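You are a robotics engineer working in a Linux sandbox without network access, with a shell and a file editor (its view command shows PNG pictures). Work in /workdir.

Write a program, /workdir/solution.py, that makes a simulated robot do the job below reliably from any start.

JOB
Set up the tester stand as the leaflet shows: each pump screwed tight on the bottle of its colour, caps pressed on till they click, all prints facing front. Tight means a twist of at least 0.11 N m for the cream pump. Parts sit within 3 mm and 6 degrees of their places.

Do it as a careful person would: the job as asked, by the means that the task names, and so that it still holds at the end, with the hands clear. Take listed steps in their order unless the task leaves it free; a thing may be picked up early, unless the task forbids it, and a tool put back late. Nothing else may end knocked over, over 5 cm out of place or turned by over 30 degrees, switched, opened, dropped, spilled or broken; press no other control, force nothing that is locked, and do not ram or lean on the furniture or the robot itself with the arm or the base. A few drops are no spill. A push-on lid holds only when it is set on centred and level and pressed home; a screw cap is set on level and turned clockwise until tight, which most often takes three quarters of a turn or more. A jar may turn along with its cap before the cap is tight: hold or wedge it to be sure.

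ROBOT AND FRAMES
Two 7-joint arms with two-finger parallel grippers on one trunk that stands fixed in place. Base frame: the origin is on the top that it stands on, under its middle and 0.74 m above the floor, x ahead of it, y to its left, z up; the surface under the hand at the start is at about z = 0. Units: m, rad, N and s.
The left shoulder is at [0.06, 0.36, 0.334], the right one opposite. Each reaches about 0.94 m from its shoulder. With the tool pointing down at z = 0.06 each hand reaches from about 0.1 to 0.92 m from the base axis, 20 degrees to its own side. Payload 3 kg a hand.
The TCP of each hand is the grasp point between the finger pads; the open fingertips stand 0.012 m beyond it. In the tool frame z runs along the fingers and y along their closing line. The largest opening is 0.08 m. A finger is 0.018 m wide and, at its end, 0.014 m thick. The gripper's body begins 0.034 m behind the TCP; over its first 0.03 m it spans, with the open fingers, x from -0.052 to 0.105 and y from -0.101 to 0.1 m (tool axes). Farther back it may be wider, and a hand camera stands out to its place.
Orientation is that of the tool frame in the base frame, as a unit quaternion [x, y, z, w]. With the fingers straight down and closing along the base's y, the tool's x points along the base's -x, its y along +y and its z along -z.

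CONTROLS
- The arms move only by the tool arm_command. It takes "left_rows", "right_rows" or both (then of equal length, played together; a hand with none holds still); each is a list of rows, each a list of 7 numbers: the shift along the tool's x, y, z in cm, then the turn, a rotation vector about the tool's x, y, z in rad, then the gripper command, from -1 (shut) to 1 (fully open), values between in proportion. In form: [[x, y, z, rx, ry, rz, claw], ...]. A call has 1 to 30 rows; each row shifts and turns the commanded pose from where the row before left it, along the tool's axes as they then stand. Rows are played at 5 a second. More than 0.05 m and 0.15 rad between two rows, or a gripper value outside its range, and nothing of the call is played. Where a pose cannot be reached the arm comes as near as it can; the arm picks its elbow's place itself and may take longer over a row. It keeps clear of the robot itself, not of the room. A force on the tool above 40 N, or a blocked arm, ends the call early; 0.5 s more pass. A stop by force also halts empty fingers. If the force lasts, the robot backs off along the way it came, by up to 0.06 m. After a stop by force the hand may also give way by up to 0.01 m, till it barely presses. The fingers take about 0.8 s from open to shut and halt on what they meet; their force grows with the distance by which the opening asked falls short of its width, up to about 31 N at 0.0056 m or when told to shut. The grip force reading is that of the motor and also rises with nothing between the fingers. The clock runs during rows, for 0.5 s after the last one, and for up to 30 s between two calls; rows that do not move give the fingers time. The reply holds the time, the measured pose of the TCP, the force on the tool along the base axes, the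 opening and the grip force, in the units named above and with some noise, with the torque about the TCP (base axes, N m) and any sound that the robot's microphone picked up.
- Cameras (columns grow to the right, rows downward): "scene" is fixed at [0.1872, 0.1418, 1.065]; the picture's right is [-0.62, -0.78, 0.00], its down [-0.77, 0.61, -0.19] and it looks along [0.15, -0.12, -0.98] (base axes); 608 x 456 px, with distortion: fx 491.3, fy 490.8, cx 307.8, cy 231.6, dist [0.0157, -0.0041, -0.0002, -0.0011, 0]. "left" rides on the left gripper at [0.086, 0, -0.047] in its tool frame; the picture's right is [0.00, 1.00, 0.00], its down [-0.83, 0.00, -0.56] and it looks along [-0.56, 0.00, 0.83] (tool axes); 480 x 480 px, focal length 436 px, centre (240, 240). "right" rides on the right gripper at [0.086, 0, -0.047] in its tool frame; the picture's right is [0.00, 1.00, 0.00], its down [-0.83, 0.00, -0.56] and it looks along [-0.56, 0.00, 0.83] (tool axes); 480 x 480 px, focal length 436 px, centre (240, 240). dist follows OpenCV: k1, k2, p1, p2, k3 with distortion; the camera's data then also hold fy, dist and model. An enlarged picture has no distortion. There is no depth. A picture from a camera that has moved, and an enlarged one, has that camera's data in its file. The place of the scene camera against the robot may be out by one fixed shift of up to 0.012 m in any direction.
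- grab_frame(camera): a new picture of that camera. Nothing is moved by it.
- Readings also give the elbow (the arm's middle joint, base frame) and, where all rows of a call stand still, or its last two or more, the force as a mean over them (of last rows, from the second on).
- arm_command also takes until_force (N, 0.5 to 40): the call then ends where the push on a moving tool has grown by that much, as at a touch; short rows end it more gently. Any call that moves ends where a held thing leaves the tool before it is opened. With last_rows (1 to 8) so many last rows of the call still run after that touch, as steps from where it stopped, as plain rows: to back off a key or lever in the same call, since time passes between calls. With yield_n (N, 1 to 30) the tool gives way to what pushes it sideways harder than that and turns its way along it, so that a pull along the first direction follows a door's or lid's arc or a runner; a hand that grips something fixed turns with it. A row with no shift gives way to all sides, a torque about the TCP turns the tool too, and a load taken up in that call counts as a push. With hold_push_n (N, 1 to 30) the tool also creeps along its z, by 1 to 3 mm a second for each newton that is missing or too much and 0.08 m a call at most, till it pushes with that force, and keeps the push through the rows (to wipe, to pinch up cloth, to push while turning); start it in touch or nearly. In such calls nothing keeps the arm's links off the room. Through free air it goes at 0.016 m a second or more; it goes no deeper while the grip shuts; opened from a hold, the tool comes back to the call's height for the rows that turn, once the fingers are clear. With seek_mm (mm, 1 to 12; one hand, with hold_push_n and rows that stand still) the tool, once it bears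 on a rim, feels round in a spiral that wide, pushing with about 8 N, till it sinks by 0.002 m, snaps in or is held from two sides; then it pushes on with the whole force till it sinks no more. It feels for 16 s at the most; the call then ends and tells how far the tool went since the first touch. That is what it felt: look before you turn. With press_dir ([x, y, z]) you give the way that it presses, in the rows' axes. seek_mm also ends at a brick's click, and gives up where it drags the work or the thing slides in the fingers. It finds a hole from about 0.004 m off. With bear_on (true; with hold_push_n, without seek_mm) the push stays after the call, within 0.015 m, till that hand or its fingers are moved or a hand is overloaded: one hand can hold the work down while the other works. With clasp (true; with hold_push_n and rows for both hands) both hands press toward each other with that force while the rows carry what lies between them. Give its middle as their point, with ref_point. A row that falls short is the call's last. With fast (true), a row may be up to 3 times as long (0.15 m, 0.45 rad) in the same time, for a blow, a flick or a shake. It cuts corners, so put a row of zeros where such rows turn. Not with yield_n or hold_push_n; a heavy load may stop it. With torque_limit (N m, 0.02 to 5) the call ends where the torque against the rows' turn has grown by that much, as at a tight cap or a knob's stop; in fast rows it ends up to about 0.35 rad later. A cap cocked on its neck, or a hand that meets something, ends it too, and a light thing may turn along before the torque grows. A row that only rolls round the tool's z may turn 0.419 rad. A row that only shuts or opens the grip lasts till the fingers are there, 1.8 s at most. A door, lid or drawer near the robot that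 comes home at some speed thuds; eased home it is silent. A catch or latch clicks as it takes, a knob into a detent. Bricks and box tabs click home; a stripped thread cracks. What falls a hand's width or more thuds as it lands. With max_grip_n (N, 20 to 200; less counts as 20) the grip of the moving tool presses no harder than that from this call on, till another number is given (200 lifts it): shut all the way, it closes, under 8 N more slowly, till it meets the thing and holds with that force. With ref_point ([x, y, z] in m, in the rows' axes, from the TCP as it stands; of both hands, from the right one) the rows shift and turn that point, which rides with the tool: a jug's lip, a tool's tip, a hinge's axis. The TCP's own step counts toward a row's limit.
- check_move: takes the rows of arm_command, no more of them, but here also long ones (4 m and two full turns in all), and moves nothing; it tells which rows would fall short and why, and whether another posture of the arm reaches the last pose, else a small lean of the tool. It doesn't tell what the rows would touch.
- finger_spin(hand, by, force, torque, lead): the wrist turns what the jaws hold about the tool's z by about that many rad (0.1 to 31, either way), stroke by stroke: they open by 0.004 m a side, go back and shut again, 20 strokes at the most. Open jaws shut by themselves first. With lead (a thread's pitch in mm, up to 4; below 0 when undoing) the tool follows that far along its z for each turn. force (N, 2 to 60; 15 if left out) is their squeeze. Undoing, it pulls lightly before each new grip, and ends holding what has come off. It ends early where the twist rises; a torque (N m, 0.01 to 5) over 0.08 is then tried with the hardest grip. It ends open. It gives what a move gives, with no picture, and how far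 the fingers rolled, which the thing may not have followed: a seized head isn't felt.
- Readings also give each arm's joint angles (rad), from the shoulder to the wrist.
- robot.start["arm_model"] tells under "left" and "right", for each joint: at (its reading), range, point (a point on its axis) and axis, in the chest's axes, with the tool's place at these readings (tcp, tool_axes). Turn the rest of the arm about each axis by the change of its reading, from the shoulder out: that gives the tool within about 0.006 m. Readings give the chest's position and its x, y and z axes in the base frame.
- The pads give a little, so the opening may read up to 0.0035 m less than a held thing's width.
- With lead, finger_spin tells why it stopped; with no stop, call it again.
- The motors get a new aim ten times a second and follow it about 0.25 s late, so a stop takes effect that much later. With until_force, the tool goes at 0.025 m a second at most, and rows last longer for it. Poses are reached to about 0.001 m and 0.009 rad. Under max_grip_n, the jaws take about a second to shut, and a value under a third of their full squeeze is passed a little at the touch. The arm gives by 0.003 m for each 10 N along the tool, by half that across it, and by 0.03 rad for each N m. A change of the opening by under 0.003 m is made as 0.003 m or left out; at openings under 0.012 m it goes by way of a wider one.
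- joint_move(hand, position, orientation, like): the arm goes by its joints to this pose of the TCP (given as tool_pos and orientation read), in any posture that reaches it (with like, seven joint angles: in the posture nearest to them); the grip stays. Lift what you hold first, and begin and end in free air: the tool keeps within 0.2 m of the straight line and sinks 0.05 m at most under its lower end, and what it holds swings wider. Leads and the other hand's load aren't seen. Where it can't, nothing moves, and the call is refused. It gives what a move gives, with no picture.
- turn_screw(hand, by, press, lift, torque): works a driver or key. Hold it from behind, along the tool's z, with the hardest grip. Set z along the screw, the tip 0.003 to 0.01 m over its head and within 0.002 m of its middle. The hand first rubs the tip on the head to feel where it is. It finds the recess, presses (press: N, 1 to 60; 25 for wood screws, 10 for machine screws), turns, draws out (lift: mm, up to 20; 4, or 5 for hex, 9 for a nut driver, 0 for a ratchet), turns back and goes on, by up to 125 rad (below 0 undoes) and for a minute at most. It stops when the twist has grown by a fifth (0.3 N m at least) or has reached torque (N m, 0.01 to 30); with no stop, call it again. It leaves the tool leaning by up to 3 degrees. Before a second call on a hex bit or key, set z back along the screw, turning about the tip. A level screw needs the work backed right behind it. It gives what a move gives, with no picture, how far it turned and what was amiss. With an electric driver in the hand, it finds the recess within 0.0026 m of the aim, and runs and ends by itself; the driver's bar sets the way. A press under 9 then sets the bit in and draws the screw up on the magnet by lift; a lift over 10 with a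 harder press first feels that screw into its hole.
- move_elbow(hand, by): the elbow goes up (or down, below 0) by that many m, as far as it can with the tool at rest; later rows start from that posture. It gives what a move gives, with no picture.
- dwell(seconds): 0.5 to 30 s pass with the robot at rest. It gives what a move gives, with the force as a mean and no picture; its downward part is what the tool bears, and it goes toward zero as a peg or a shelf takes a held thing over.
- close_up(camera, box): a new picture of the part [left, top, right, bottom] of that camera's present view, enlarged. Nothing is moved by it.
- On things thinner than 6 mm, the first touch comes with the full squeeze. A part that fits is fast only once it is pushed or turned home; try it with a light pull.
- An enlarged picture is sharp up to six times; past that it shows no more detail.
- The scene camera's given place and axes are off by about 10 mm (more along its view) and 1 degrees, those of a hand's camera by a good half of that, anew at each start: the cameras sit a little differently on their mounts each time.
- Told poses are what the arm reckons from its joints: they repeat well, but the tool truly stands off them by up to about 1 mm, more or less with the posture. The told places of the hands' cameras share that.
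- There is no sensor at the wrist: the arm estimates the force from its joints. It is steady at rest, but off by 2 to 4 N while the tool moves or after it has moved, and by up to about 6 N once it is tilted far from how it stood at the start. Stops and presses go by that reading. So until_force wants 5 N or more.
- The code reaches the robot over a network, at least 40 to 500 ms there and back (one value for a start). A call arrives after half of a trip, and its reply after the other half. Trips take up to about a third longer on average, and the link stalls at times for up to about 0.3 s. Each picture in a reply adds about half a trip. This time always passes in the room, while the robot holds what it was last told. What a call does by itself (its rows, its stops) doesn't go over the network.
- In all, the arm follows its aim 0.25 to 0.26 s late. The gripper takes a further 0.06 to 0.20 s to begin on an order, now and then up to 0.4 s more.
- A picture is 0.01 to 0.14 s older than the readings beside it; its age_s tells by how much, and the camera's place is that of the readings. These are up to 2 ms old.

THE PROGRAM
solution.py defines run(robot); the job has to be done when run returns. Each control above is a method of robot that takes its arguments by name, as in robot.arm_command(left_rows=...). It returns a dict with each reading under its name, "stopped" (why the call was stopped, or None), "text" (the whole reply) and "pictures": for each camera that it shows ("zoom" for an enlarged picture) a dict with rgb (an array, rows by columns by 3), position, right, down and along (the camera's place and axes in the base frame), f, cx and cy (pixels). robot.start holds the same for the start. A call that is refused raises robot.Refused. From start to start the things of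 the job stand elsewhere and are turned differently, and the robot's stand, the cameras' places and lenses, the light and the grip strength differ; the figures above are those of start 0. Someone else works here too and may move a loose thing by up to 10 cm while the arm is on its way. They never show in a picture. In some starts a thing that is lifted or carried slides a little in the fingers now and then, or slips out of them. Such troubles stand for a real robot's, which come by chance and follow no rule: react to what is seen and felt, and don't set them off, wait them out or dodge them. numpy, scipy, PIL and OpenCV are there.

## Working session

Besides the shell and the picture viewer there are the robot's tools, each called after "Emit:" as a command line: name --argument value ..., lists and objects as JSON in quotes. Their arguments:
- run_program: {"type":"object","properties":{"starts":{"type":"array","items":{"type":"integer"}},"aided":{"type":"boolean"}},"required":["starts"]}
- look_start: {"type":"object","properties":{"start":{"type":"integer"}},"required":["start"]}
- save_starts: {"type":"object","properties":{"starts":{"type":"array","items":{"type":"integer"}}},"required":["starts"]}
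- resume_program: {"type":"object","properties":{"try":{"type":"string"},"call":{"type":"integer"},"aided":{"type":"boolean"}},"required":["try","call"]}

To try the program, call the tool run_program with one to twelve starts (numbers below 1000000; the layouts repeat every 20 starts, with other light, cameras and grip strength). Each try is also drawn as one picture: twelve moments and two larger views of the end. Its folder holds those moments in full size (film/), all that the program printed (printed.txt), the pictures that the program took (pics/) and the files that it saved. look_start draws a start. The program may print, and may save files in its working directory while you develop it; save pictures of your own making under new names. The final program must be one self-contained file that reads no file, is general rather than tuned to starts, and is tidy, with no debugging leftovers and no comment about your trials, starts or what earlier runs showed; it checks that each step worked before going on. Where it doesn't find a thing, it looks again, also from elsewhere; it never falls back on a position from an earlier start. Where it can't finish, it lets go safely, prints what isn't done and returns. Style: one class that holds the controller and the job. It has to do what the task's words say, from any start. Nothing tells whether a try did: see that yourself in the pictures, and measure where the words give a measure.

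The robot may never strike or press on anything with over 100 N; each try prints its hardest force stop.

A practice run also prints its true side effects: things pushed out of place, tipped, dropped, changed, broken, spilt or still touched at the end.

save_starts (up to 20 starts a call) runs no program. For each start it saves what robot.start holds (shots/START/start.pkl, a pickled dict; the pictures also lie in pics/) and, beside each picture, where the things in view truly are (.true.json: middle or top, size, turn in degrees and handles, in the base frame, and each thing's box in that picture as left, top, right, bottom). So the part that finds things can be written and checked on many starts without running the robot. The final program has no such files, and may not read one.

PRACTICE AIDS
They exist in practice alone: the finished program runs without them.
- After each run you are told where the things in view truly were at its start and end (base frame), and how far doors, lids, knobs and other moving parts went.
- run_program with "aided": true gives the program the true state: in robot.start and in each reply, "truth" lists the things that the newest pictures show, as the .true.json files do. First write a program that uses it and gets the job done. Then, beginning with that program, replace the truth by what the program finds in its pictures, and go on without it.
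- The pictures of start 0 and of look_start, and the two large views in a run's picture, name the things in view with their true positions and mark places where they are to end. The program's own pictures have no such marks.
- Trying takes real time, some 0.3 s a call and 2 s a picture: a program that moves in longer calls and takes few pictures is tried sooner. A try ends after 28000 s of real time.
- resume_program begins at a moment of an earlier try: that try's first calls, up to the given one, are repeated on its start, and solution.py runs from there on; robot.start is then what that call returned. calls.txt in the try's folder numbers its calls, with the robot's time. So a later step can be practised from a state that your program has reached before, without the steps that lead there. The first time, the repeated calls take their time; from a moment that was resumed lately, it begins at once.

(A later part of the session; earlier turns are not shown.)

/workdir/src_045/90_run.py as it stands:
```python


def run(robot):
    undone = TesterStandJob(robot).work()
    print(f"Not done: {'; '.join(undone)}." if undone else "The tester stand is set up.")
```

```bash
cd /workdir && ls && wc -l src/* && cat build.sh mkres.py r_cardgo.py r_full.py
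```

```text
__pycache__
base_dev.py
bfaces.pkl
build.sh
col.py
crops.py
dev.py
e1.py
e2.py
e3.py
ed.py
ev.py
faces.pkl
fit0.npy
fitstand.py
ih.py
jm.pkl
kin_dev.py
ld.py
lg.py
lp.py
meas.py
mkres.py
mont.py
notes.txt
o1.txt
o2.txt
pics
pv.py
r_card.py
r_cardfall.py
r_cardgo.py
r_chaos.py
r_cling.py
r_drag.py
r_drop.py
r_full.py
r_go.py
r_pano.py
r_shelf.py
r_survey.py
r_t.py
res_tmp.py
room.py
routes.pkl
runs
rv.py
shots
shp.py
shp1.py
shp2.py
shp3.py
solution.py
solution_024.py
solution_031.py
src
src_017
src_019
src_020
src_027
src_032
src_033
src_034
src_041
src_044
src_045
start0
survey.py
t.py
t1.py
t10.py
t100.pkl
t100.py
t101.py
t102.py
t103.py
t104.py
t105.py
t106.py
t107.py
t108.py
t109.py
t11.py
t110.py
t111.py
t112.py
t113.py
t114.pkl
t114.py
t115.pkl
t115.py
t116.py
t12.py
t13.py
t14.py
t15.py
t16.py
t17.py
t18.py
t19.py
t2.py
t20.py
t21.py
t22.py
t23.py
t24.py
t25.py
t26.py
t27.py
t28.py
t29.py
t3.py
t30.py
t31.py
t32.py
t33.py
t34.py
t35.py
t36.py
t37.py
t38.py
t39.py
t4.py
t40.py
t41.py
t42.py
t43.py
t44.py
t45.py
t46.py
t47.py
t48.py
t49.py
t5.py
t50.py
t6.py
t60.py
t61.py
t62.py
t62_0.pkl
t62_1.pkl
t63.py
t7.py
t70.py
t71.py
t72.py
t73.py
t74.py
t75.py
t8.py
t80.py
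t81.py
t82.py
t83.py
t84.py
t85.py
t86.py
t87.py
t88.py
t89.py
t9.py
t90.py
t91.py
t92.py
t93.py
t94.py
t95.pkl
t95.py
t96.py
t97.py
t98.py
t99.py
t_models.py
tk.py
vis.py
x1.py
x2.py
xh.py
   309 src/10_head.py
   506 src/20_robot.py
   620 src/30_vision.py
   523 src/40_job.py
   245 src/50_steps.py
     5 src/90_run.py
  2208 total
#!/bin/bash
# build.sh [dev tail]
cd /workdir; cat src/[1-8]*.py > solution.py
if [ -n "$1" ]; then cat "$@" >> solution.py; else cat src/90_run.py >> solution.py; fi
python -m py_compile solution.py
# mkres.py RUN PICINDEX|end tail.py : builds solution.py with the job's state at that picture baked in
import pickle,sys,base64,zlib,subprocess
run,i,tail=sys.argv[1:4]
d=pickle.load(open(f'runs/{run}/log.pkl','rb')); st=d['end'] if i=='end' else d['log'][int(i)]['state']
start={k:v for k,v in d['start'].items() if k not in('truth','text')}
blob=base64.b64encode(zlib.compress(pickle.dumps((start,st)))).decode()
open('res_tmp.py','w').write(f'''
def revive(robot):
    import base64, zlib
    start, st = pickle.loads(zlib.decompress(base64.b64decode("{blob}")))
    spy = Spy(robot); spy.start = start; j = spy.job = Dev(spy)
    j.mount = dict(st['mount']); j.table_colour = dict(st['table'])
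    for k, (p, stage, votes, seen) in st['things'].items():
        t = j.things[k]; t.pose, t.stage, t.votes, t.last_seen = p, stage, votes, seen
    j.furnish(); j.floor = 0.0
    j.call("dwell", seconds=0.5)
    for h, (l, g, o) in st['arms'].items():
        a = j.arms[h]; a.load, a.grasp, a.opening, a.firm_grasp, a.held_width = j.things[l] if l else None, g, o, g, j.width(a)
    return j
''')
subprocess.run(['./build.sh','dev.py','res_tmp.py',tail])
def run(robot):
    j = revive(robot); steps = j.steps
    j.steps = lambda: [s for s in steps() if s.thing.kind == "card"]
    try:
        j.say("LEFT", j.work())
    except Exception:
        traceback.print_exc(file=sys.stdout)
    finally:
        j.save()
def run(robot):
    j = make(robot)
    try:
        j.say("LEFT", j.work())
    except Exception:
        traceback.print_exc(file=sys.stdout)
    finally:
        j.save()
```

Emit:
resume_program --try "043_start2148" --call 269 --aided true

```text
start 2148: the program ran to its end; ended at 628 s after 53 calls; force stops 0; side effects: none; picture: runs/045_start2148/film.png
truly, at the start (base frame, m): hand cream bottle middle [0.161, -0.121, 0.048], turned -43.0 degrees; hand cream bottle middle [0.147, 0.118, 0.048], turned -58.0 degrees; hand cream bottle middle [0.226, -0.058, 0.048], turned -85.0 degrees; poster card middle [0.373, 0.06, 0.098], turned -53.0 degrees; price block middle [0.36, -0.376, 0.013], turned -133.0 degrees; cream pump middle [0.645, -0.321, 0.064], turned -71.0 degrees; dust cap middle [0.474, -0.346, 0.015], turned -80.0 degrees; cream pump middle [0.609, -0.217, 0.064], turned -71.0 degrees; dust cap middle [0.454, -0.464, 0.015], turned -20.0 degrees; cream pump middle [0.627, -0.269, 0.064], turned -71.0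 degrees; dust cap middle [0.591, -0.508, 0.015], turned 179.0 degrees; leaflet middle [0.625, 0.059, 0.273], turned -45.0 degrees; pump rack middle [0.627, -0.269, 0.037], turned -71.0 degrees; card rest middle [0.373, 0.06, 0.016], turned -53.0 degrees
truly, at the end (base frame, m): hand cream bottle middle [0.336, -0.109, 0.06], turned -44.0 degrees; hand cream bottle middle [0.396, -0.17, 0.06], turned -45.0 degrees; hand cream bottle middle [0.456, -0.229, 0.06], turned -45.0 degrees; poster card middle [0.438, -0.127, 0.102], turned -45.0 degrees; price block middle [0.36, -0.376, 0.013], turned -133.0 degrees; cream pump middle [0.336, -0.109, 0.092], turned -28.0 degrees; dust cap middle [0.474, -0.346, 0.015], turned -80.0 degrees; cream pump middle [0.396, -0.17, 0.092], turned -67.0 degrees; dust cap middle [0.454, -0.464, 0.015], turned -20.0 degrees; cream pump middle [0.456, -0.229, 0.092], turned -65.0 degrees; dust cap middle [0.591, -0.508, 0.015], turned 179.0 degrees
Setback: no arm can move the card.
[53 628s] LEFT ['the cap 2 as the leaflet shows it', 'the cap 3 as the leaflet shows it']
[53 628s] real 163s cpu 57s pictures 13
```

```bash
cd /workdir && cat src/10_head.py
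```

```text
"""Sets up the hand-cream tester stand in the order of its leaflet.

Every part is found in the hand cameras by fitting a model of its shape, and is
measured again in the fingers before it is set in. Poses are 4 x 4 matrices in
the base frame. A part's own frame has its origin under its middle, z up and
its print toward -y; the stand's frame has y toward the wall.
"""
from contextlib import contextmanager, suppress
from functools import cache, partial
from itertools import product
from types import SimpleNamespace as Record

import cv2
import numpy as np
from scipy.ndimage import gaussian_filter1d
from scipy.spatial.distance import cdist
from scipy.spatial.transform import Rotation

HANDS = ("left", "right")
COLOURS = ("green", "pink", "orange")  # from the left, as the leaflet shows them
MM = 0.001
DEGREE = np.pi / 180
X, Y, UP = np.eye(3)


def frame(place=(0, 0, 0), turn=(0, 0, 0)):
    """A pose from a place and a rotation vector."""
    pose = np.eye(4)
    pose[:3, :3] = Rotation.from_rotvec(turn).as_matrix()
    pose[:3, 3] = place
    return pose


def shift(x=0.0, y=0.0, z=0.0):
    return frame((x, y, z))


def spin(x=0.0, y=0.0, z=0.0):
    return frame(turn=(x, y, z))


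def inverse(pose):
    return np.linalg.inv(pose)


def apply(pose, points):
    return points @ np.swapaxes(pose[..., :3, :3], -1, -2) + pose[..., None, :3, 3]


def turn_of(pose):
    return Rotation.from_matrix(pose[..., :3, :3]).as_rotvec()


def yaw_of(pose):
    return np.arctan2(pose[1, 0], pose[0, 0])


def tilt_of(pose):
    return np.arccos(np.clip(pose[2, 2], -1, 1))


def upright(pose):
    return pose[2, 2] > 0.8


def on_edge(pose):
    """Whether a flat thing stands as it does in a slot."""
    return abs(pose[2, 1]) < 0.09


def upper_side(pose):
    """The one of a pose's six sides that faces upward most."""
    axis = np.eye(3)[abs(pose[2, :3]).argmax()]
    return axis * np.sign(pose[2, :3] @ axis)


def length(vectors):
    return np.linalg.norm(vectors, axis=-1)


def unit(vectors):
    return vectors / (length(vectors)[..., None] + 1e-12)


def ramp(value, low, high):
    return np.clip((value - low) / (high - low), 0, 1)


def raised(rise, step, height):
    """The shift up to a height along a way that rises so, with a step aside at its lower end."""
    return shift(*rise * height + step * ramp(height, 0, 0.03))


def grid(xs, ys, zs, radius=0.0):
    """Balls (x, y, z, radius) on a grid; mm in, m out."""
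    return np.array([(*point, radius) for point in product(xs, ys, zs)], float) * MM


def box(half_x, half_y, low, high, x=0.0, y=0.0):
    """The two far corners of a box; mm in, m out."""
    return np.array([(x - half_x, y - half_y, low), (x + half_x, y + half_y, high)]) * MM


def rounded(corners, radius):
    """Points whose hull is the box with its edges rounded by radius (mm)."""
    ways = unit(np.array([w for w in product((0, 0.5, 1), repeat=3) if max(w) == 1]))
    middle, half = corners.mean(0), (corners[1] - corners[0]) / 2 - radius * MM
    return np.concatenate([middle + np.array(sign) * (half + ways * radius * MM)
                           for sign in product((-1, 1), repeat=3)])


def circle(radius, z, count=32):
    angle = np.linspace(0, 2 * np.pi, count, endpoint=False)
    return np.stack([radius * np.cos(angle), radius * np.sin(angle), np.full(count, z)], 1) * MM


def drum(radius, low, high, bevel=0.0):
    """Points whose hull is an upright cylinder with a bevelled top (mm)."""
    return np.concatenate([circle(radius, low), circle(radius, high - bevel),
                           circle(radius - bevel, high)])


def rim(corners):
    """The top edge of a box, as a loop of points."""
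    (x0, y0, _), (x1, y1, z) = corners
    return np.array([(x0, y0, z), (x1, y0, z), (x1, y1, z), (x0, y1, z)])


def strokes(loop, facing, step=5, closed=True):
    """Rows of (point, direction, facing) along a line of points; step in mm."""
    rows = []
    for start, end in zip(loop, np.roll(loop, -1, 0) if closed else loop[1:]):
        count = max(1, int(length(end - start) / (step * MM)))
        parts = (np.arange(count) + 1) / (count + 1)
        rows += [(start + (end - start) * part, unit(end - start), facing) for part in parts]
    return np.array(rows)


def shape(hulls, boxes, lines=(), rests=(UP,), turns=1, shades=(), patches=None, twins=()):
    """A part's model: convex pieces for its outline, boxes for clearance and hiding, lines that
    show on it, the sides it can have up, how many yaws to try, boxes for what stands on it, the
    pieces that show its colour, if not all do, and the axes of half turns that leave it alike."""
    points = np.concatenate(patches or hulls or boxes)
    extent, centre = np.ptp(points, axis=0), np.mean(boxes[0], 0)
    return Record(hulls=hulls, boxes=np.array(boxes), rests=rests, turns=turns,
                  shades=np.reshape(shades, (-1, 2, 3)), patches=patches or hulls,
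                  round=turns == 1 and bool(hulls),
                  lines=np.concatenate(lines) if lines else np.zeros((0, 3, 3)),
                  corners=np.array([corner for part in boxes for corner in product(*part.T)]),
                  twins=[np.eye(4)] + [frame(centre, np.pi * axis) @ shift(*-centre) for axis in twins],
                  middle=points.min(0) + extent / 2, size=length(extent), area=np.prod(np.sort(extent)[1:]))


def resting(model, up):
    """The pose in which a part has one side up, with its middle over the table's origin."""
    pose = frame(turn=Rotation.align_vectors([UP], [up])[0].as_rotvec())
    x, y, _ = apply(pose, model.middle[None])[0]
    return shift(-x, -y, -apply(pose, model.corners)[:, 2].min()) @ pose


def stand_shape():
    wells = [(x, 0, 24.5, 18.5, 27.6, 21.6, 36) for x in (-85, 0, 85)]
    wells += [(0, -54, 62, 12, 64.6, 14.6, 20), (0, 60, 102, 3.8, 106.6, 8.4, 34)]
    plate = box(135, 75, 0, 12)
    hulls, boxes, lines = [rounded(plate, 2)], [plate, box(158, 12, 0, 8)], []
    for x, y, in_x, in_y, out_x, out_y, top in wells:
        outer = box(out_x, out_y, 12, top, x, y)
        hulls.append(rounded(outer, 0))
        lines += [strokes(rim(outer), UP), strokes(rim(box(in_x, in_y, 12, top, x, y)), UP)]
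        for side in (-1, 1):
            boxes.append(box((out_x - in_x) / 2, out_y, 0, top, x + side * (out_x + in_x) / 2, y))
            boxes.append(box(out_x, (out_y - in_y) / 2, 0, top, x, y + side * (out_y + in_y) / 2))
    return shape(hulls, boxes, lines, turns=9)


def askew_in_slot(depth):
    """Poses of the card with one corner on a slot's floor and its lower edge on the slot's end."""
    return [shift(side * (0.102 - run)) @ spin(y=-side * np.arctan2(depth, run)) @ shift(side * 0.1)
            for run, side in product(np.arange(0.2, 0.1, -0.004), (1, -1))]


def about(axis, angles):
    """Rotation matrices about one axis."""
    angles, cross = np.asarray(angles, float)[..., None, None], np.cross(np.eye(3), axis)
    return np.eye(3) + np.sin(angles) * cross + (1 - np.cos(angles)) * (cross @ cross)


def turned(rotations, vectors):
    return np.einsum("...ij,...j->...i", rotations, vectors)


def undone(rotations):
    return np.swapaxes(rotations, -1, -2)


def angle_about(axis, source, target):
    """The turn about an axis that takes source toward target."""
    return np.arctan2(np.cross(source, target) @ axis,
                      (source * target).sum(-1) - (source @ axis) * (target @ axis))


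def two_angles(outer, inner, source, target, sign):
    """The turns about two square axes that take source to target, and whether they exist."""
    first, second = target @ outer, source @ inner
    rest = (source * source).sum(-1) - first ** 2 - second ** 2
    between = (first[..., None] * outer + second[..., None] * inner
               + (sign * np.sqrt(np.maximum(rest, 0)))[..., None] * np.cross(outer, inner))
    return angle_about(outer, between, target), angle_about(inner, source, between), rest >= 0


def pointing(yaw, pitch=0.0):
    """The tool pointing down, its camera toward yaw + 180 degrees; a pitch above 0
    swings the fingers away from the camera's side."""
    return spin(z=yaw) @ spin(y=np.pi - pitch)


def tip_depth(lean):
    """How far a fingertip's lowest edge lies under the TCP when the hand leans."""
    return 0.012 * np.cos(lean) + 0.009 * np.sin(lean)


def touching(yaw, pitch):
    """The tool pose that puts the lowest edge of the shut fingers on the origin."""
    return pointing(yaw, pitch) @ shift(-0.007 * np.sign(pitch), 0, -tip_depth(0))


ROOM = [box(303, 115, 119, 142, y=318),  # the leaflet's shelf, two walls and a shelving unit
        box(1500, 50, 0, 1500, y=470), box(50, 1500, 0, 1500, x=-1130), box(200, 800, 0, 1500, -940, -1330)]
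RACK = [box(90, 35, 0, 8), box(84, 22, 66, 74), box(4, 22, 8, 66, -80), box(4, 22, 8, 66, 80)]
REST = [box(110, 30, 0, 8), box(106.6, 8.4, 8, 32)]
PUMP = [drum(14, 0, 16, 0.5), drum(10, 16, 24, 1), drum(7.4, 24, 40, 1.3)]
SHAPES = {
    "stand": stand_shape(),
    "room": shape([], ROOM),
    "leaflet": shape([], [box(258, 6, 0, 315)]),
    "rest": shape([rounded(part, 0.5) for part in REST], REST, turns=9, shades=[box(100, 2, 32, 188)]),
    "rack": shape([rounded(part, 1) for part in RACK], RACK, turns=9, shades=[box(69, 14, 74, 114)]),
    "bottle": shape([rounded(box(21.9, 15.9, -0.3, 82.2), 5.2), np.vstack([drum(9.8, 82, 92), circle(9, 95)])],
                    [box(22, 16, 0, 82), box(10, 10, 82, 95)],
                    [strokes(circle(7.5, 95, 24), UP)], (UP, Y, X), 7, twins=[UP]),
    "pump": shape(PUMP + [drum(1.9, -60.5, 0), np.vstack([drum(4, -10, 0), circle(1.9, -16)])],
                  [box(14, 14, 0, 16), box(10, 10, 16, 24), box(7.5, 7.5, 24, 40), box(2, 2, -60, 0)],
                  rests=(X, unit(X - 0.29 * UP)), patches=PUMP),
    "cap": shape([drum(13.5, 0, 29, 1.3)], [box(13.5, 13.5, 0, 29)], rests=(UP, X), twins=[Y],
                 patches=[np.vstack([drum(13.5, 0, 5), drum(13.5, 24, 29, 1.3)])]),
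    "block": shape([rounded(box(60, 10, 0, 26), 1)], [box(60, 10, 0, 26)], rests=(UP, Y, X), turns=11,
                   twins=[UP, Y, X]),
    "card": shape([rounded(box(100, 2, 0, 180), 0)], [box(100, 2, 0, 180)], rests=(), turns=2, twins=[UP]),
}
HOLDERS = {"pump": ("rack", [shift(x, 0, 0.074) for x in (-0.055, 0, 0.055)]),
           "card": ("rest", [shift(z=0.008)])}
# What tells a part from its twins: points on its print or its opening, and the way they face.
MARKS = {"bottle": (grid(range(-14, 15, 4), [-16], range(34, 70, 4))[:, :3], -Y),
         "cap": (np.vstack([circle(11.8, 0), circle(6, 0)]), -UP),
         "block": (grid(range(-46, 47), [-10], (7, 8.5, 10, 14, 15.5, 17))[:, :3], -Y),
         "card": (grid(range(-90, 91, 10), [-2], range(124, 176, 10))[:, :3], -Y)}
CARD_EDGES = strokes(apply(spin(x=np.pi / 2), rim(box(100, 90, 0, 0, y=90))), Y, step=25)[:, 0]
LOOSE = (0.03, 0.03, 1e-6, 1e-6, 1e-6, 0.5)  # how far a fit may shift and turn a standing thing
ASKEW = (0.01, 0.01, 0.008, 0.15, 0.15, 0.15)
NEAR = (0.005, 0.005, 1e-6, 1e-6, 1e-6, 0.1)
LEVEL = (0.002, 0.002, 1e-6, 1e-6, 1e-6, 1e-6)
LEANING = (0.001, 0.0003, 1e-6, 0.02, 1e-6, 0.002)
EDGE_ERROR = 0.0003  # how far glints may move all edges of a thing in or out
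MOUNT_ERROR, ARM_ERROR = np.repeat([0.007, 0.007], 3), np.repeat([0.0005, 0.001], 3)

# The hand without its fingers, as balls in the tool frame.
HAND = np.concatenate([
    grid((-9, 9), range(-95, 96, 10), [-43], 9), grid((-9, 9), range(-92, 93, 13), [-60], 12),
    grid([0], range(-80, 81, 20), [-88], 25), grid([-38], (-5, 5), (-57, -70), 16),
    grid([60], [0], [-85], 20), grid([0], [0], (-135, -175), 50),
    grid([0], (-78, 72), [-135], 28), grid([92], [0], [-64], 32)])
# A finger's balls: their x, how far they lie outside its pad, their z and their radius.
FINGER = (((-7, 7), 2, [10], 2), ((-7, 7), 12, [10], 2), ((-3, 3), 6, (6, -2), 6), ([0], 9.5, [-12], 9.5),
          ([0], 14, [-25], 13))
POLE = np.concatenate([
    grid((-90, -55, -20, 15, 47), [0], [105], 37), grid([0], [0], (20, 55), 57),
    np.linspace((-0.008, 0, 0.1, 0.04), (-0.19, 0, 1.0, 0.04), 18)])
LEVERS = np.array([0.6, 0.6, 0.4, 0.5, 0.25, 0.3, 0.15])  # how far each joint moves the arm, m per rad
CAMERA_PLACE, CAMERA_PITCH = np.array([0.086, 0, -0.047]), 34 * DEGREE
OPEN, ROUND_COLLAR = 0.08, 0.044  # openings of the fingers


def handling(grips, pitches, clear, hover, rim, spare, rests_at=0, aim=0, ahead=0):
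    """How a kind of part is handled (mm, degrees): its grips as (x, height, yaw), how the hand
    may lean, how far it must be lifted, the height over its seat at which it is last measured,
    how far it sinks past the last rim, how far each finger opens there, how far over its seat it
    first comes to rest, how far down it is felt for that, and how far beyond the TCP leaning
    fingers cross its axis."""
    return Record(grips=grips, pitches=pitches, clear=clear * MM, hover=hover * MM, rim=rim * MM,
                  spare=spare * MM, rests_at=rests_at * MM, aim=aim * MM, ahead=ahead * MM)


HANDLING = {
    "bottle": handling([(0, 72, yaw) for yaw in (0, 90, 180, 270)], (0, 15, 30, 45, 60), 55, 30, 24, 5),
    "pump": handling([(0, 14.5, 0)], (0, 15, 20, 25, 35, 45), 90, 80, 5, 7, rests_at=8, aim=6, ahead=9),
    "cap": handling([(0, 20, 0)], (0, 15, 22, 30, 45, 53), 50, 30, 5, 17, rests_at=1.8, aim=1.4),
    "block": handling([(*grip, yaw) for grip in ((-42.5, 26), (42.5, 26), (0, 26), (0, 16)) for yaw in (0, 180)],
                      (0, 15, 30, 45), 50, 14, 6, 3),
    "card": handling([(x, 170, yaw) for x in (0, -30, 30, -55, 55, -80, 80) for yaw in (0, 180)],
                     (0, 15, 30), 55, 30, 24, 1.7, aim=-8),
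}
HIGH, TALLEST = 0.135, 0.19  # heights that clear all on the table but the card, and the card too
IN_HAND = (0.004, 0.001, 0.004, 0.004, 0.08, 0.004)  # how a held part may slide, in the tool's axes
# The finished bottles leave the hand no room over the price slot, so the block goes in
# leaning on its front edge and tips back when it is let go.
BLOCK_LEAN = shift(y=-0.0082) @ spin(x=20 * DEGREE) @ shift(y=0.01)
PITCH_OF_THREAD, TWIST, STROKE = 3.0, 0.18, 2.3  # mm, N m, rad
STRAIGHT = partial(raised, UP, 0)
TRIES = 20
```

View /workdir/runs/045_start2148/film.png

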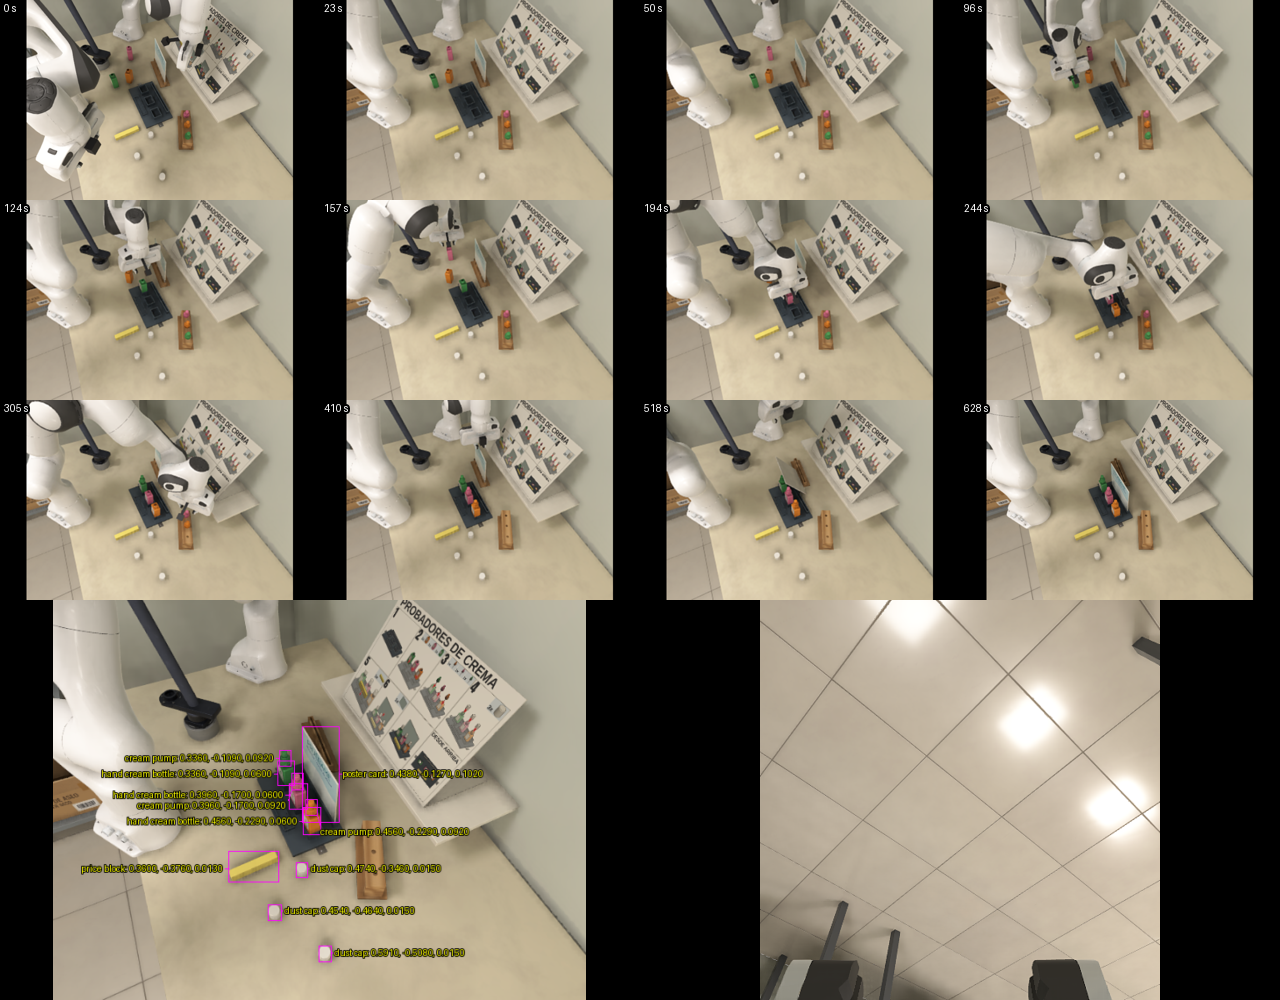

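```bash
cd /workdir && cat runs/045_start2148/notes.txt | head -60; cat src/50_steps.py
```

```text
[5 495s p2]    locate card ('up [-0.   -0.63  0.78] merit 0.93', 'err [ 0.6 -0.9 -0.7] yaw 179.8 tilt 38.9/39')
[5 495s p2] SETBACK no arm can move the card
[9 520s p4]    locate card ('up [-0.   -0.63  0.78] merit 0.93', 'err [ 0.1 -0.4  0.3] yaw 179.8 tilt 38.9/39')
[9 520s p4]    take card left up [0.   0.63 0.78] grasp [ 80.   0. 173.] [ 0.5  -0.   -0.87] cost 9.0 top 0.127 votes [ 0.  -1.2]
[33 594s p8]    load 7 card SLID [ 0.6 -0.   0.3] [-0.  -0.5 -0.2] err [-0.4  0.2  0.4] yaw -0.1 tilt 0.5/1 base [-0.3 -0. ]
[36 599s p10]    load 9 card SLID [0.4 0.2 0.3] [ 0.  -0.1  0.1] err [-0.4  0.5 -0.1] yaw -0.1 tilt 0.1/0 base [-0.4 -0. ]
[46 615s p12] done the card in its slot right err [0.6 0.2 0. ] yaw 0.0 tilt 0.0/0 
[53 628s p13] LEFT ['the cap 2 as the leaflet shows it', 'the cap 3 as the leaflet shows it']
[53 628s p13] real 163s cpu 57s pictures 13

    # The steps of the leaflet

    @staticmethod
    def first_rest(thing):
        """Where a part comes to rest in its seat, before it is screwed or pressed home."""
        return thing.seat @ shift(z=HANDLING[thing.kind].rests_at)

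    @staticmethod
    def in_place(thing, pose, tilt=1.8):
        if thing.seat is None or pose is None:
            return False
        off = inverse(thing.seat) @ pose
        return (length(off[:2, 3]) < 0.004 and -0.003 < off[2, 3] < HANDLING[thing.kind].rests_at + 0.003
                and tilt_of(off) < tilt * DEGREE and (thing.shape.round or abs(yaw_of(off)) < 5 * DEGREE))

    def check_seat(self, thing, views, seat):
        """Sees that a part that was let go stands upright where it should."""
        thing.pose = seat
        if thing.kind == "card":
            seen = self.refit(self.stand, views) @ inverse(self.stand.pose)
            pose = self.refined(thing, views, seen @ seat)
        else:
            seen, pose = np.eye(4), self.refit(thing, views, (0.002, 0.002, 1e-6, 1e-6, 1e-6, 0.03))
        thing.pose = inverse(seen) @ pose
        coloured = thing.kind == "pump" or self.credit(thing, views, pose) > 0.2  # a pump has its bottle's colour
        if self.snugness(thing, views, pose, EDGE_ERROR) < 0.62 or not coloured:
            self.lose(thing)
        if not self.in_place(thing, thing.pose):
            thing.stage = 0
            raise Setback(f"the {thing.name} does not sit in its place")
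        thing.pose = seat

    def straighten(self, card):
        """Rights a card that leans in its slot, by shutting the fingers on its top."""
        with self.imagining({card.name: card.seat}):
            plan = self.plan(card, None)
        if not plan:
            raise NoWay("no hand can right the card")
        arm, grasp, way = plan
        self.take_turn(arm, way.posture)
        self.set_fingers(arm, way.opening)
        seen = self.refit(self.stand, [self.snapshot(arm.hand)]) @ inverse(self.stand.pose)
        way.opening = self.grip_width(card, grasp) + 2 * HANDLING["card"].spare
        self.approach(arm, way.over(0.035) @ seen @ card.seat @ grasp, card)
        self.grip(arm, card, seen @ card.seat, grasp)
        self.check_seat(card, self.let_go(arm, way), card.seat)

    def install(self, thing, base, entry=np.eye(4)):
        """Brings a part to its seat on a base, which it enters in the pose entry."""
        arm = next((arm for arm in self.arms.values() if arm.load is thing), None)
        if not arm:
            self.inspect(thing)
            if self.in_place(thing, thing.pose):
                return
            if thing.kind == "card" and self.in_place(thing, thing.pose, tilt=5):
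                self.straighten(thing)
                return
            arm = self.fetch(thing, partial(self.way_in, thing, thing.seat @ entry, base))
        views = self.let_go(arm, self.set_in(arm, thing.seat @ entry, base))
        self.check_seat(thing, views, self.first_rest(thing))

    def plan_press(self, cap):
        """The arm, the tool's pose and the way that put the shut fingers' lowest edge on a cap."""
        for lean in (0, 15, 30, 45):
            plans = []
            for arm, pitch in product(self.arms.values(), {lean, -lean}):
                touch = shift(z=cap.shape.boxes[0, 1, 2]) @ touching(0, pitch * DEGREE)
                way = self.access(arm, cap, cap.pose, touch, -self.grip_width(cap, touch) / 2)
                if way:
                    plans.append((way.cost + 1.5 * (arm is not self.active), arm, cap.pose @ way.turn @ touch, way))
            if plans:
                return min(plans, key=lambda plan: plan[0])[1:]
        raise NoWay("no hand can press the cap")

    def press_home(self, cap):
        """Presses a cap down with shut fingers, a little at a time, till it clicks."""
        if not self.clicked:
            arm, touch, way = self.plan_press(cap)
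            self.take_turn(arm, way.posture)
            self.set_fingers(arm, 0.0)
            self.approach(arm, shift(z=0.015) @ touch, cap)
            self.settle(arm, shift(z=0.015) @ touch)
            self.glide(arm, shift(z=0.002) @ touch, 0.005, touch=8)
            for _ in range(22):
                if self.clicked or self.readings[f"{arm.hand}_contact_force"][2] > 35:
                    break
                self.play(arm, [np.append(-0.001 * touch[2, :3], np.zeros(3))])
            self.glide(arm, shift(z=way.top) @ touch)
        if not self.clicked:
            self.lose(cap)
            raise Setback("a cap did not click")
        cap.pose = cap.seat

    def plan_strokes(self, pump):
        """The arm, its posture over a pump, and the arc through which the hand can turn there."""
        grip, step = pump.seat @ shift(z=HANDLING["pump"].grips[0][1] * MM), 10 * DEGREE
        bottle, hand = self.things[f"{pump.colour} bottle"], self.hand_balls(ROUND_COLLAR)
        poses = np.array([shift(*grip[:3, 3]) @ pointing(-index * step) for index in range(36)])
        heights = np.array([shift(z=z) for z in (0, 0.03, 0.06)])
        gaps = np.array([min(self.hand_gaps(heights @ pose, hand, [pump, bottle])) for pose in poses])
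        plans = []
        for arm, first in product(self.arms.values(), range(0, 36, 2)):
            free = np.cumprod(np.roll(gaps, -first) > 0.004).sum()
            arc, sense = min(STROKE, (free - 2) * step), -np.sign(arm.base[1])

            def lack(postures):
                end = postures[:, 6] + sense * arc
                return 20 * np.maximum(np.maximum(arm.limits[6, 0] - end, end - arm.limits[6, 1]) + 0.45, 0)

            line = [shift(z=z) @ poses[first] for z in (0.08, 0.04, 0)]
            found = arc > 0.3 and self.best_posture(arm, line, hand, [], self.parking(self.other(arm)), lack)
            if found:
                plans.append((found[0] + 8 / arc + 0.6 * (arm is not self.active), arm, found[1], line[-1], arc))
        if not plans:
            raise NoWay(f"no hand can turn the {pump.name}")
        return min(plans, key=lambda plan: plan[0])[1:]

    def tighten(self, pump):
        """Screws a pump down stroke by stroke, till the twist rises."""
        arm, posture, lowest, arc = self.plan_strokes(pump)
        self.take_turn(arm, posture)
        self.set_fingers(arm, ROUND_COLLAR)
        lowest[:2, 3] = self.refit(pump, [self.snapshot(arm.hand)])[:2, 3]
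        above, lead = pump.pose[2, 3] - pump.seat[2, 3], PITCH_OF_THREAD * MM / (2 * np.pi)
        self.approach(arm, shift(z=above) @ lowest, pump)
        for _ in range(int(24 / arc)):
            self.settle(arm, shift(z=max(above, arc * lead)) @ lowest)
            reply = self.call("finger_spin", hand=arm.hand, by=arc, force=20, torque=TWIST, lead=PITCH_OF_THREAD)
            above = max(above - reply["fingers rolled"] * lead, 0)
            pump.pose = pump.seat @ shift(z=above)
            tight = "torque" in (reply["stopped"] or "")
            self.set_fingers(arm, ROUND_COLLAR)
            if tight:
                break
            back = turn_of(inverse(self.tool(arm)) @ lowest)[2]
            self.play(arm, [np.array([0, 0, 0, 0, 0, back / 7])] * 7)
        self.check_seat(pump, self.let_go(arm, Record(opening=ROUND_COLLAR, top=0.08, over=STRAIGHT)), pump.seat)
        if not tight:
            raise Setback(f"the {pump.name} does not come tight")

    def prepare(self, stand):
        """Finds the stand, calibrates the hands' cameras on it and surveys the table."""
        self.find_stand()
        arms = sorted(self.arms.values(), key=lambda arm: -length(arm.base - stand.pose[:3, 3]))
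        self.survey([view for arm in arms for view in self.calibrate(arm)])
        self.floor = 0.0

    def free_block(self, stand):
        """Moves the price block now if the filled stand would leave no way to fetch it."""
        block = self.things["block"]
        onward = partial(self.way_in, block, block.seat @ BLOCK_LEAN, stand)
        later = {name: thing.seat for name, thing in self.things.items() if thing.kind in ("bottle", "pump", "cap")}
        for _ in range(8):
            self.inspect(block)
            with self.imagining(later):
                if self.certainty(block) > 0.2 and upright(block.pose) and self.plan(block, onward):
                    return
            try:
                self.relocate(block, onward, later)
            except (NoWay, DeadEnd):
                return

    def review(self):
        """Looks at the finished stand from the front; names the parts that do not look right."""
        views = self.look_at(self.stand.pose[:3, 3] + 0.08 * UP, 0.4, leans=(55, 45), thing=self.stand,
                             headings=yaw_of(self.stand.pose) + np.array((90, 70, 110, 50, 130)) * DEGREE)
        seen = [(thing, self.refit(thing, views)) for thing in self.things.values() if views and thing.kind in MARKS]
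        return [f"the {thing.name} as the leaflet shows it" for thing, pose in seen
                if self.snugness(thing, views, pose, MM) < 0.4 or self.mark_shows(thing, *views, pose) < -0.35]

    def steps(self):
        """The leaflet's steps: what each achieves, for which thing, the stage that the thing
        has then reached, and how."""
        things = self.things

        def step(aim, name, stage, action, *details):
            return Record(aim=aim, thing=things[name], stage=stage, tries=0,
                          action=partial(action, things[name], *details))

        steps = [step("a survey of the table", "stand", 1, self.prepare),
                 step("a clear way to the price block", "stand", 2, self.free_block)]
        steps += [step(f"the {colour} bottle in its socket", f"{colour} bottle", 1, self.install, self.stand)
                  for colour in COLOURS]
        for colour in COLOURS:
            pump = f"{colour} pump"
            steps += [step(f"the {pump} on its bottle", pump, 1, self.install, things[f"{colour} bottle"]),
                      step(f"the {pump} screwed tight", pump, 2, self.tighten)]
        for number, colour in enumerate(COLOURS, 1):
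            steps += [step(f"a cap on the {colour} pump", f"cap {number}", 1, self.install, things[f"{colour} pump"]),
                      step(f"the {colour} pump's cap pressed home", f"cap {number}", 2, self.press_home)]
        return steps + [step("the price block in its slot", "block", 1, self.install, self.stand, BLOCK_LEAN),
                        step("the card in its slot", "card", 1, self.install, self.stand)]

    # Keeping going

    def back_out(self):
        """Takes each hand back up the way it came; an empty one opens a little first."""
        for arm in self.arms.values():
            if arm.above is not None and length((arm.above - self.tool(arm))[:3, 3]) > 0.01:
                if not arm.load:
                    self.set_fingers(arm, max(arm.opening, self.width(arm) + 0.008))
                self.glide(arm, arm.above)

    def put_back(self, keep=None):
        """Returns what the hands hold to where it was taken, but for the thing to keep."""
        for arm in self.arms.values():
            if arm.load and arm.load is not keep:
                self.set_down(arm, arm.origin)

    def attempt(self, step):
        """Tries a step once. A part that keeps failing to go in is taken afresh now and then."""
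        step.tries += 1
        try:
            self.put_back(step.thing if step.tries % 3 else None)
            step.action()
            step.thing.stage = step.stage
        except (Setback, self.robot.Refused) as setback:
            print(f"Setback: {setback}.")
            step.tries += 3 * isinstance(setback, DeadEnd)
            with suppress(Setback, self.robot.Refused):
                self.back_out()

    def withdraw(self):
        """Frees the hands and takes them away from the work."""
        with suppress(Setback, self.robot.Refused):
            self.put_back()
        for arm in self.arms.values():
            with suppress(Setback, self.robot.Refused):
                if arm.load:
                    self.glide(arm, shift(z=-self.tool(arm)[2, 3]) @ self.tool(arm), 0.005, touch=6)
                    self.let_go(arm, Record(opening=self.width(arm) + 0.016, top=HIGH, over=STRAIGHT))
                if self.stand.stage:
                    self.travel(arm, self.parking(arm))

    def work(self):
        """Does the job, and tells what is left undone."""
        steps = self.steps()
        while (undone := [step for step in steps if step.thing.stage < step.stage]) and undone[0].tries < TRIES:
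            self.attempt(undone[0])
        faults = [step.aim for step in undone]
        with suppress(Setback, self.robot.Refused):
            faults = faults or self.review()
        self.withdraw()
        return faults
```

```bash
cd /workdir && python mkres.py 043_start2144 end r_cardgo.py
```

```text
(no output)
```

Emit:
resume_program --try "043_start2144" --call 271 --aided true

```text
start 2144: the program ran to its end; ended at 697 s after 43 calls; force stops 0; side effects: none; picture: runs/046_start2144/film.png
truly, at the start (base frame, m): hand cream bottle middle [0.112, -0.035, 0.048], turned 89.0 degrees; hand cream bottle middle [0.03, 0.09, 0.048], turned -36.0 degrees; hand cream bottle middle [0.205, -0.093, 0.048], turned -28.0 degrees; poster card middle [0.271, 0.135, 0.098], turned -71.0 degrees; price block middle [0.378, -0.418, 0.013], turned 171.0 degrees; cream pump middle [0.705, -0.307, 0.064], turned -43.0 degrees; dust cap middle [0.617, -0.362, 0.015], turned -10.0 degrees; cream pump middle [0.624, -0.232, 0.064], turned -43.0 degrees; dust cap middle [0.521, -0.492, 0.015], turned 174.0 degrees; cream pump middle [0.664, -0.269, 0.064], turned -43.0 degrees; dust cap middle [0.677, -0.402, 0.015], turned -82.0 degrees; leaflet middle [0.625, 0.059, 0.273], turned -45.0 degrees; pump rack middle [0.664, -0.269, 0.037], turned -43.0 degrees
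truly, at the end (base frame, m): hand cream bottle middle [0.336, -0.11, 0.06], turned -46.0 degrees; hand cream bottle middle [0.397, -0.17, 0.06], turned -45.0 degrees; hand cream bottle middle [0.457, -0.23, 0.06], turned -45.0 degrees; poster card middle [0.439, -0.127, 0.102], turned -45.0 degrees; price block middle [0.378, -0.418, 0.013], turned 171.0 degrees; cream pump middle [0.336, -0.11, 0.092], turned 0.0 degrees; dust cap middle [0.617, -0.362, 0.015], turned -10.0 degrees; cream pump middle [0.397, -0.17, 0.092], turned -47.0 degrees; dust cap middle [0.521, -0.492, 0.015], turned 174.0 degrees; cream pump middle [0.457, -0.23, 0.092], turned -22.0 degrees; dust cap middle [0.677, -0.402, 0.015], turned -82.0 degrees
[43 696s] LEFT ['the block as the leaflet shows it', 'the cap 1 as the leaflet shows it', 'the cap 2 as the leaflet shows it', 'the cap 3 as the leaflet shows it']
[43 696s] real 120s cpu 26s pictures 11
```

```bash
cd /workdir && cat runs/046*/notes.txt; python mkres.py 043_start2150 end r_cardgo.py
```

```text
[5 593s p2]    locate card ('up [-0.   -0.55  0.84] merit 0.91', 'err [ 0.1  0.1 -1. ] yaw -180.0 tilt 33.3/33')
[5 593s p2]    take card right up [0.   0.55 0.84] grasp [  0.   0. 173.] [-0.5   0.   -0.87] cost 9.8 top 0.171 votes [ 0.  -1.2]
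[25 656s p6]    load 5 card SLID [-0.1  0.   1.2] [ 0.  -0.6  0.1] err [-0.  -0.5  0.5] yaw 0.1 tilt 0.4/0 base [-0.  -0.6]
[28 663s p8]    load 7 card SLID [ 0.5  0.  -0.6] [ 0.1 -0.1 -0. ] err [ 0.2 -0.  -0.8] yaw 0.1 tilt 0.3/0 base [-0.1 -0.5]
[38 682s p10] done the card in its slot left err [-0.1  0.1  0. ] yaw 0.1 tilt 0.0/0 
[43 696s p11] LEFT ['the block as the leaflet shows it', 'the cap 1 as the leaflet shows it', 'the cap 2 as the leaflet shows it', 'the cap 3 as the leaflet shows it']
[43 696s p11] real 120s cpu 26s pictures 11
```

Emit:
resume_program --try "043_start2150" --call 328 --aided true

```text
start 2150: the program ran to its end; ended at 946 s after 118 calls; force stops 0; side effects: none; picture: runs/047_start2150/film.png
truly, at the start (base frame, m): hand cream bottle middle [0.281, 0.424, 0.048], turned -59.0 degrees; hand cream bottle middle [0.206, 0.507, 0.048], turned 95.0 degrees; hand cream bottle middle [0.314, 0.357, 0.048], turned -84.0 degrees; poster card middle [0.436, 0.374, 0.098], turned -123.0 degrees; price block middle [0.475, 0.159, 0.013], turned -89.0 degrees; cream pump middle [0.553, -0.186, 0.064], turned -55.0 degrees; dust cap middle [0.275, -0.089, 0.015], turned -97.0 degrees; cream pump middle [0.49, -0.096, 0.064], turned -55.0 degrees; dust cap middle [0.22, -0.209, 0.015], turned -47.0 degrees; cream pump middle [0.522, -0.141, 0.064], turned -55.0 degrees; dust cap middle [0.3, -0.235, 0.015], turned -118.0 degrees; leaflet middle [0.681, 0.102, 0.273], turned -90.0 degrees; card rest middle [0.436, 0.374, 0.016], turned -123.0 degrees; pump rack middle [0.522, -0.141, 0.037], turned -55.0 degrees
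truly, at the end (base frame, m): hand cream bottle middle [0.36, 0.185, 0.06], turned -90.0 degrees; hand cream bottle middle [0.361, 0.099, 0.06], turned -90.0 degrees; hand cream bottle middle [0.36, 0.015, 0.06], turned -90.0 degrees; poster card middle [0.42, 0.1, 0.102], turned -90.0 degrees; price block middle [0.475, 0.159, 0.013], turned -89.0 degrees; cream pump middle [0.36, 0.185, 0.092], turned 66.0 degrees; dust cap middle [0.275, -0.089, 0.015], turned -97.0 degrees; cream pump middle [0.361, 0.099, 0.092], turned -59.0 degrees; dust cap middle [0.22, -0.209, 0.015], turned -47.0 degrees; cream pump middle [0.36, 0.015, 0.092], turned -89.0 degrees; dust cap middle [0.3, -0.235, 0.015], turned -118.0 degrees
Setback: the card was not found.
Setback: the card does not sit in its place.
[117 946s] LEFT ['the block as the leaflet shows it', 'the cap 1 as the leaflet shows it', 'the cap 2 as the leaflet shows it']
[117 946s] real 280s cpu 54s pictures 39
```

```bash
cd /workdir && cat runs/047*/notes.txt; python mkres.py 043_start2147 end r_cardgo.py
```

```text
[5 697s p2]    locate card False
[7 704s p3]    locate card False
[24 736s p10]    locate card False
[43 772s p17]    locate card False
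[58 800s p24]    locate card False
[58 800s p24] SETBACK the card was not found
[63 810s p26]    locate card ('up [0.01 0.52 0.85] merit 0.82', 'err [-0.3  0.9  2.1] yaw 0.1 tilt 31.6/32')
[65 814s p27]    take card left up [0.01 0.52 0.85] grasp [  0.   0. 172.] [-0.26  0.   -0.97] cost 5.0 top 0.169 votes [ 0. -1.]
[81 873s p30] REFUSED joint_move it found no way there; nothing moved
[84 880s p31]    load 30 card SLID [ 1.1  0.2 -1.9] [ 0.3 -0.4  0.1] err [-0.  -0.8  1. ] yaw -0.3 tilt 0.7/1 base [ 0.2 -0.1]
[87 885s p33]    load 32 card SLID [-0.2  0.1 -0.2] [-0.  -0.2 -0.1] err [-0.2  0.1  0.7] yaw -0.2 tilt 0.3/0 base [-0.1  0.4]
[98 903s p35] SETBACK the card does not sit in its place
[112 934s p38] done the card in its slot right err [ 0.5 -0.3  0. ] yaw 0.0 tilt 0.0/0 
[117 946s p39] LEFT ['the block as the leaflet shows it', 'the cap 1 as the leaflet shows it', 'the cap 2 as the leaflet shows it']
[117 946s p39] real 280s cpu 54s pictures 39
```

Emit:
resume_program --try "043_start2147" --call 280 --aided true

```text
start 2147: the program ran to its end; ended at 1054 s after 296 calls; force stops 0; side effects: none; picture: runs/048_start2147/film.png
truly, at the start (base frame, m): hand cream bottle middle [0.234, 0.086, 0.048], turned -50.0 degrees; hand cream bottle middle [0.141, 0.121, 0.048], turned -76.0 degrees; hand cream bottle middle [0.137, -0.121, 0.048], turned 0.0 degrees; poster card middle [0.325, 0.156, 0.098], turned -52.0 degrees; price block middle [0.456, -0.03, 0.013], turned -21.0 degrees; cream pump middle [0.676, -0.393, 0.064], turned -72.0 degrees; dust cap middle [0.424, -0.374, 0.015], turned -84.0 degrees; cream pump middle [0.643, -0.288, 0.064], turned -72.0 degrees; dust cap middle [0.432, -0.462, 0.015], turned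 -6.0 degrees; cream pump middle [0.659, -0.34, 0.064], turned -72.0 degrees; dust cap middle [0.571, -0.536, 0.015], turned -25.0 degrees; leaflet middle [0.604, 0.073, 0.273], turned -45.0 degrees; pump rack middle [0.659, -0.34, 0.037], turned -72.0 degrees; card rest middle [0.325, 0.156, 0.016], turned -52.0 degrees
truly, at the end (base frame, m): hand cream bottle middle [0.337, -0.109, 0.06], turned -45.0 degrees; hand cream bottle middle [0.396, -0.169, 0.06], turned -45.0 degrees; hand cream bottle middle [0.456, -0.229, 0.06], turned -45.0 degrees; poster card middle [0.446, -0.022, 0.064], turned -45.0 degrees; cream pump middle [0.337, -0.109, 0.092], turned -34.0 degrees; dust cap middle [0.424, -0.374, 0.015], turned -84.0 degrees; cream pump middle [0.396, -0.169, 0.092], turned -48.0 degrees; dust cap middle [0.432, -0.462, 0.015], turned -6.0 degrees; cream pump middle [0.456, -0.229, 0.092], turned 59.0 degrees; dust cap middle [0.571, -0.536, 0.015], turned -25.0 degrees
Setback: no arm can move the card.
Setback: no arm can move the card.
Setback: no arm can move the card.
Setback: no arm can move the card.
Setback: no arm can move the card.
[291 1054s] LEFT ['the card in its slot']
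[291 1054s] real 530s cpu 90s pictures 111
```

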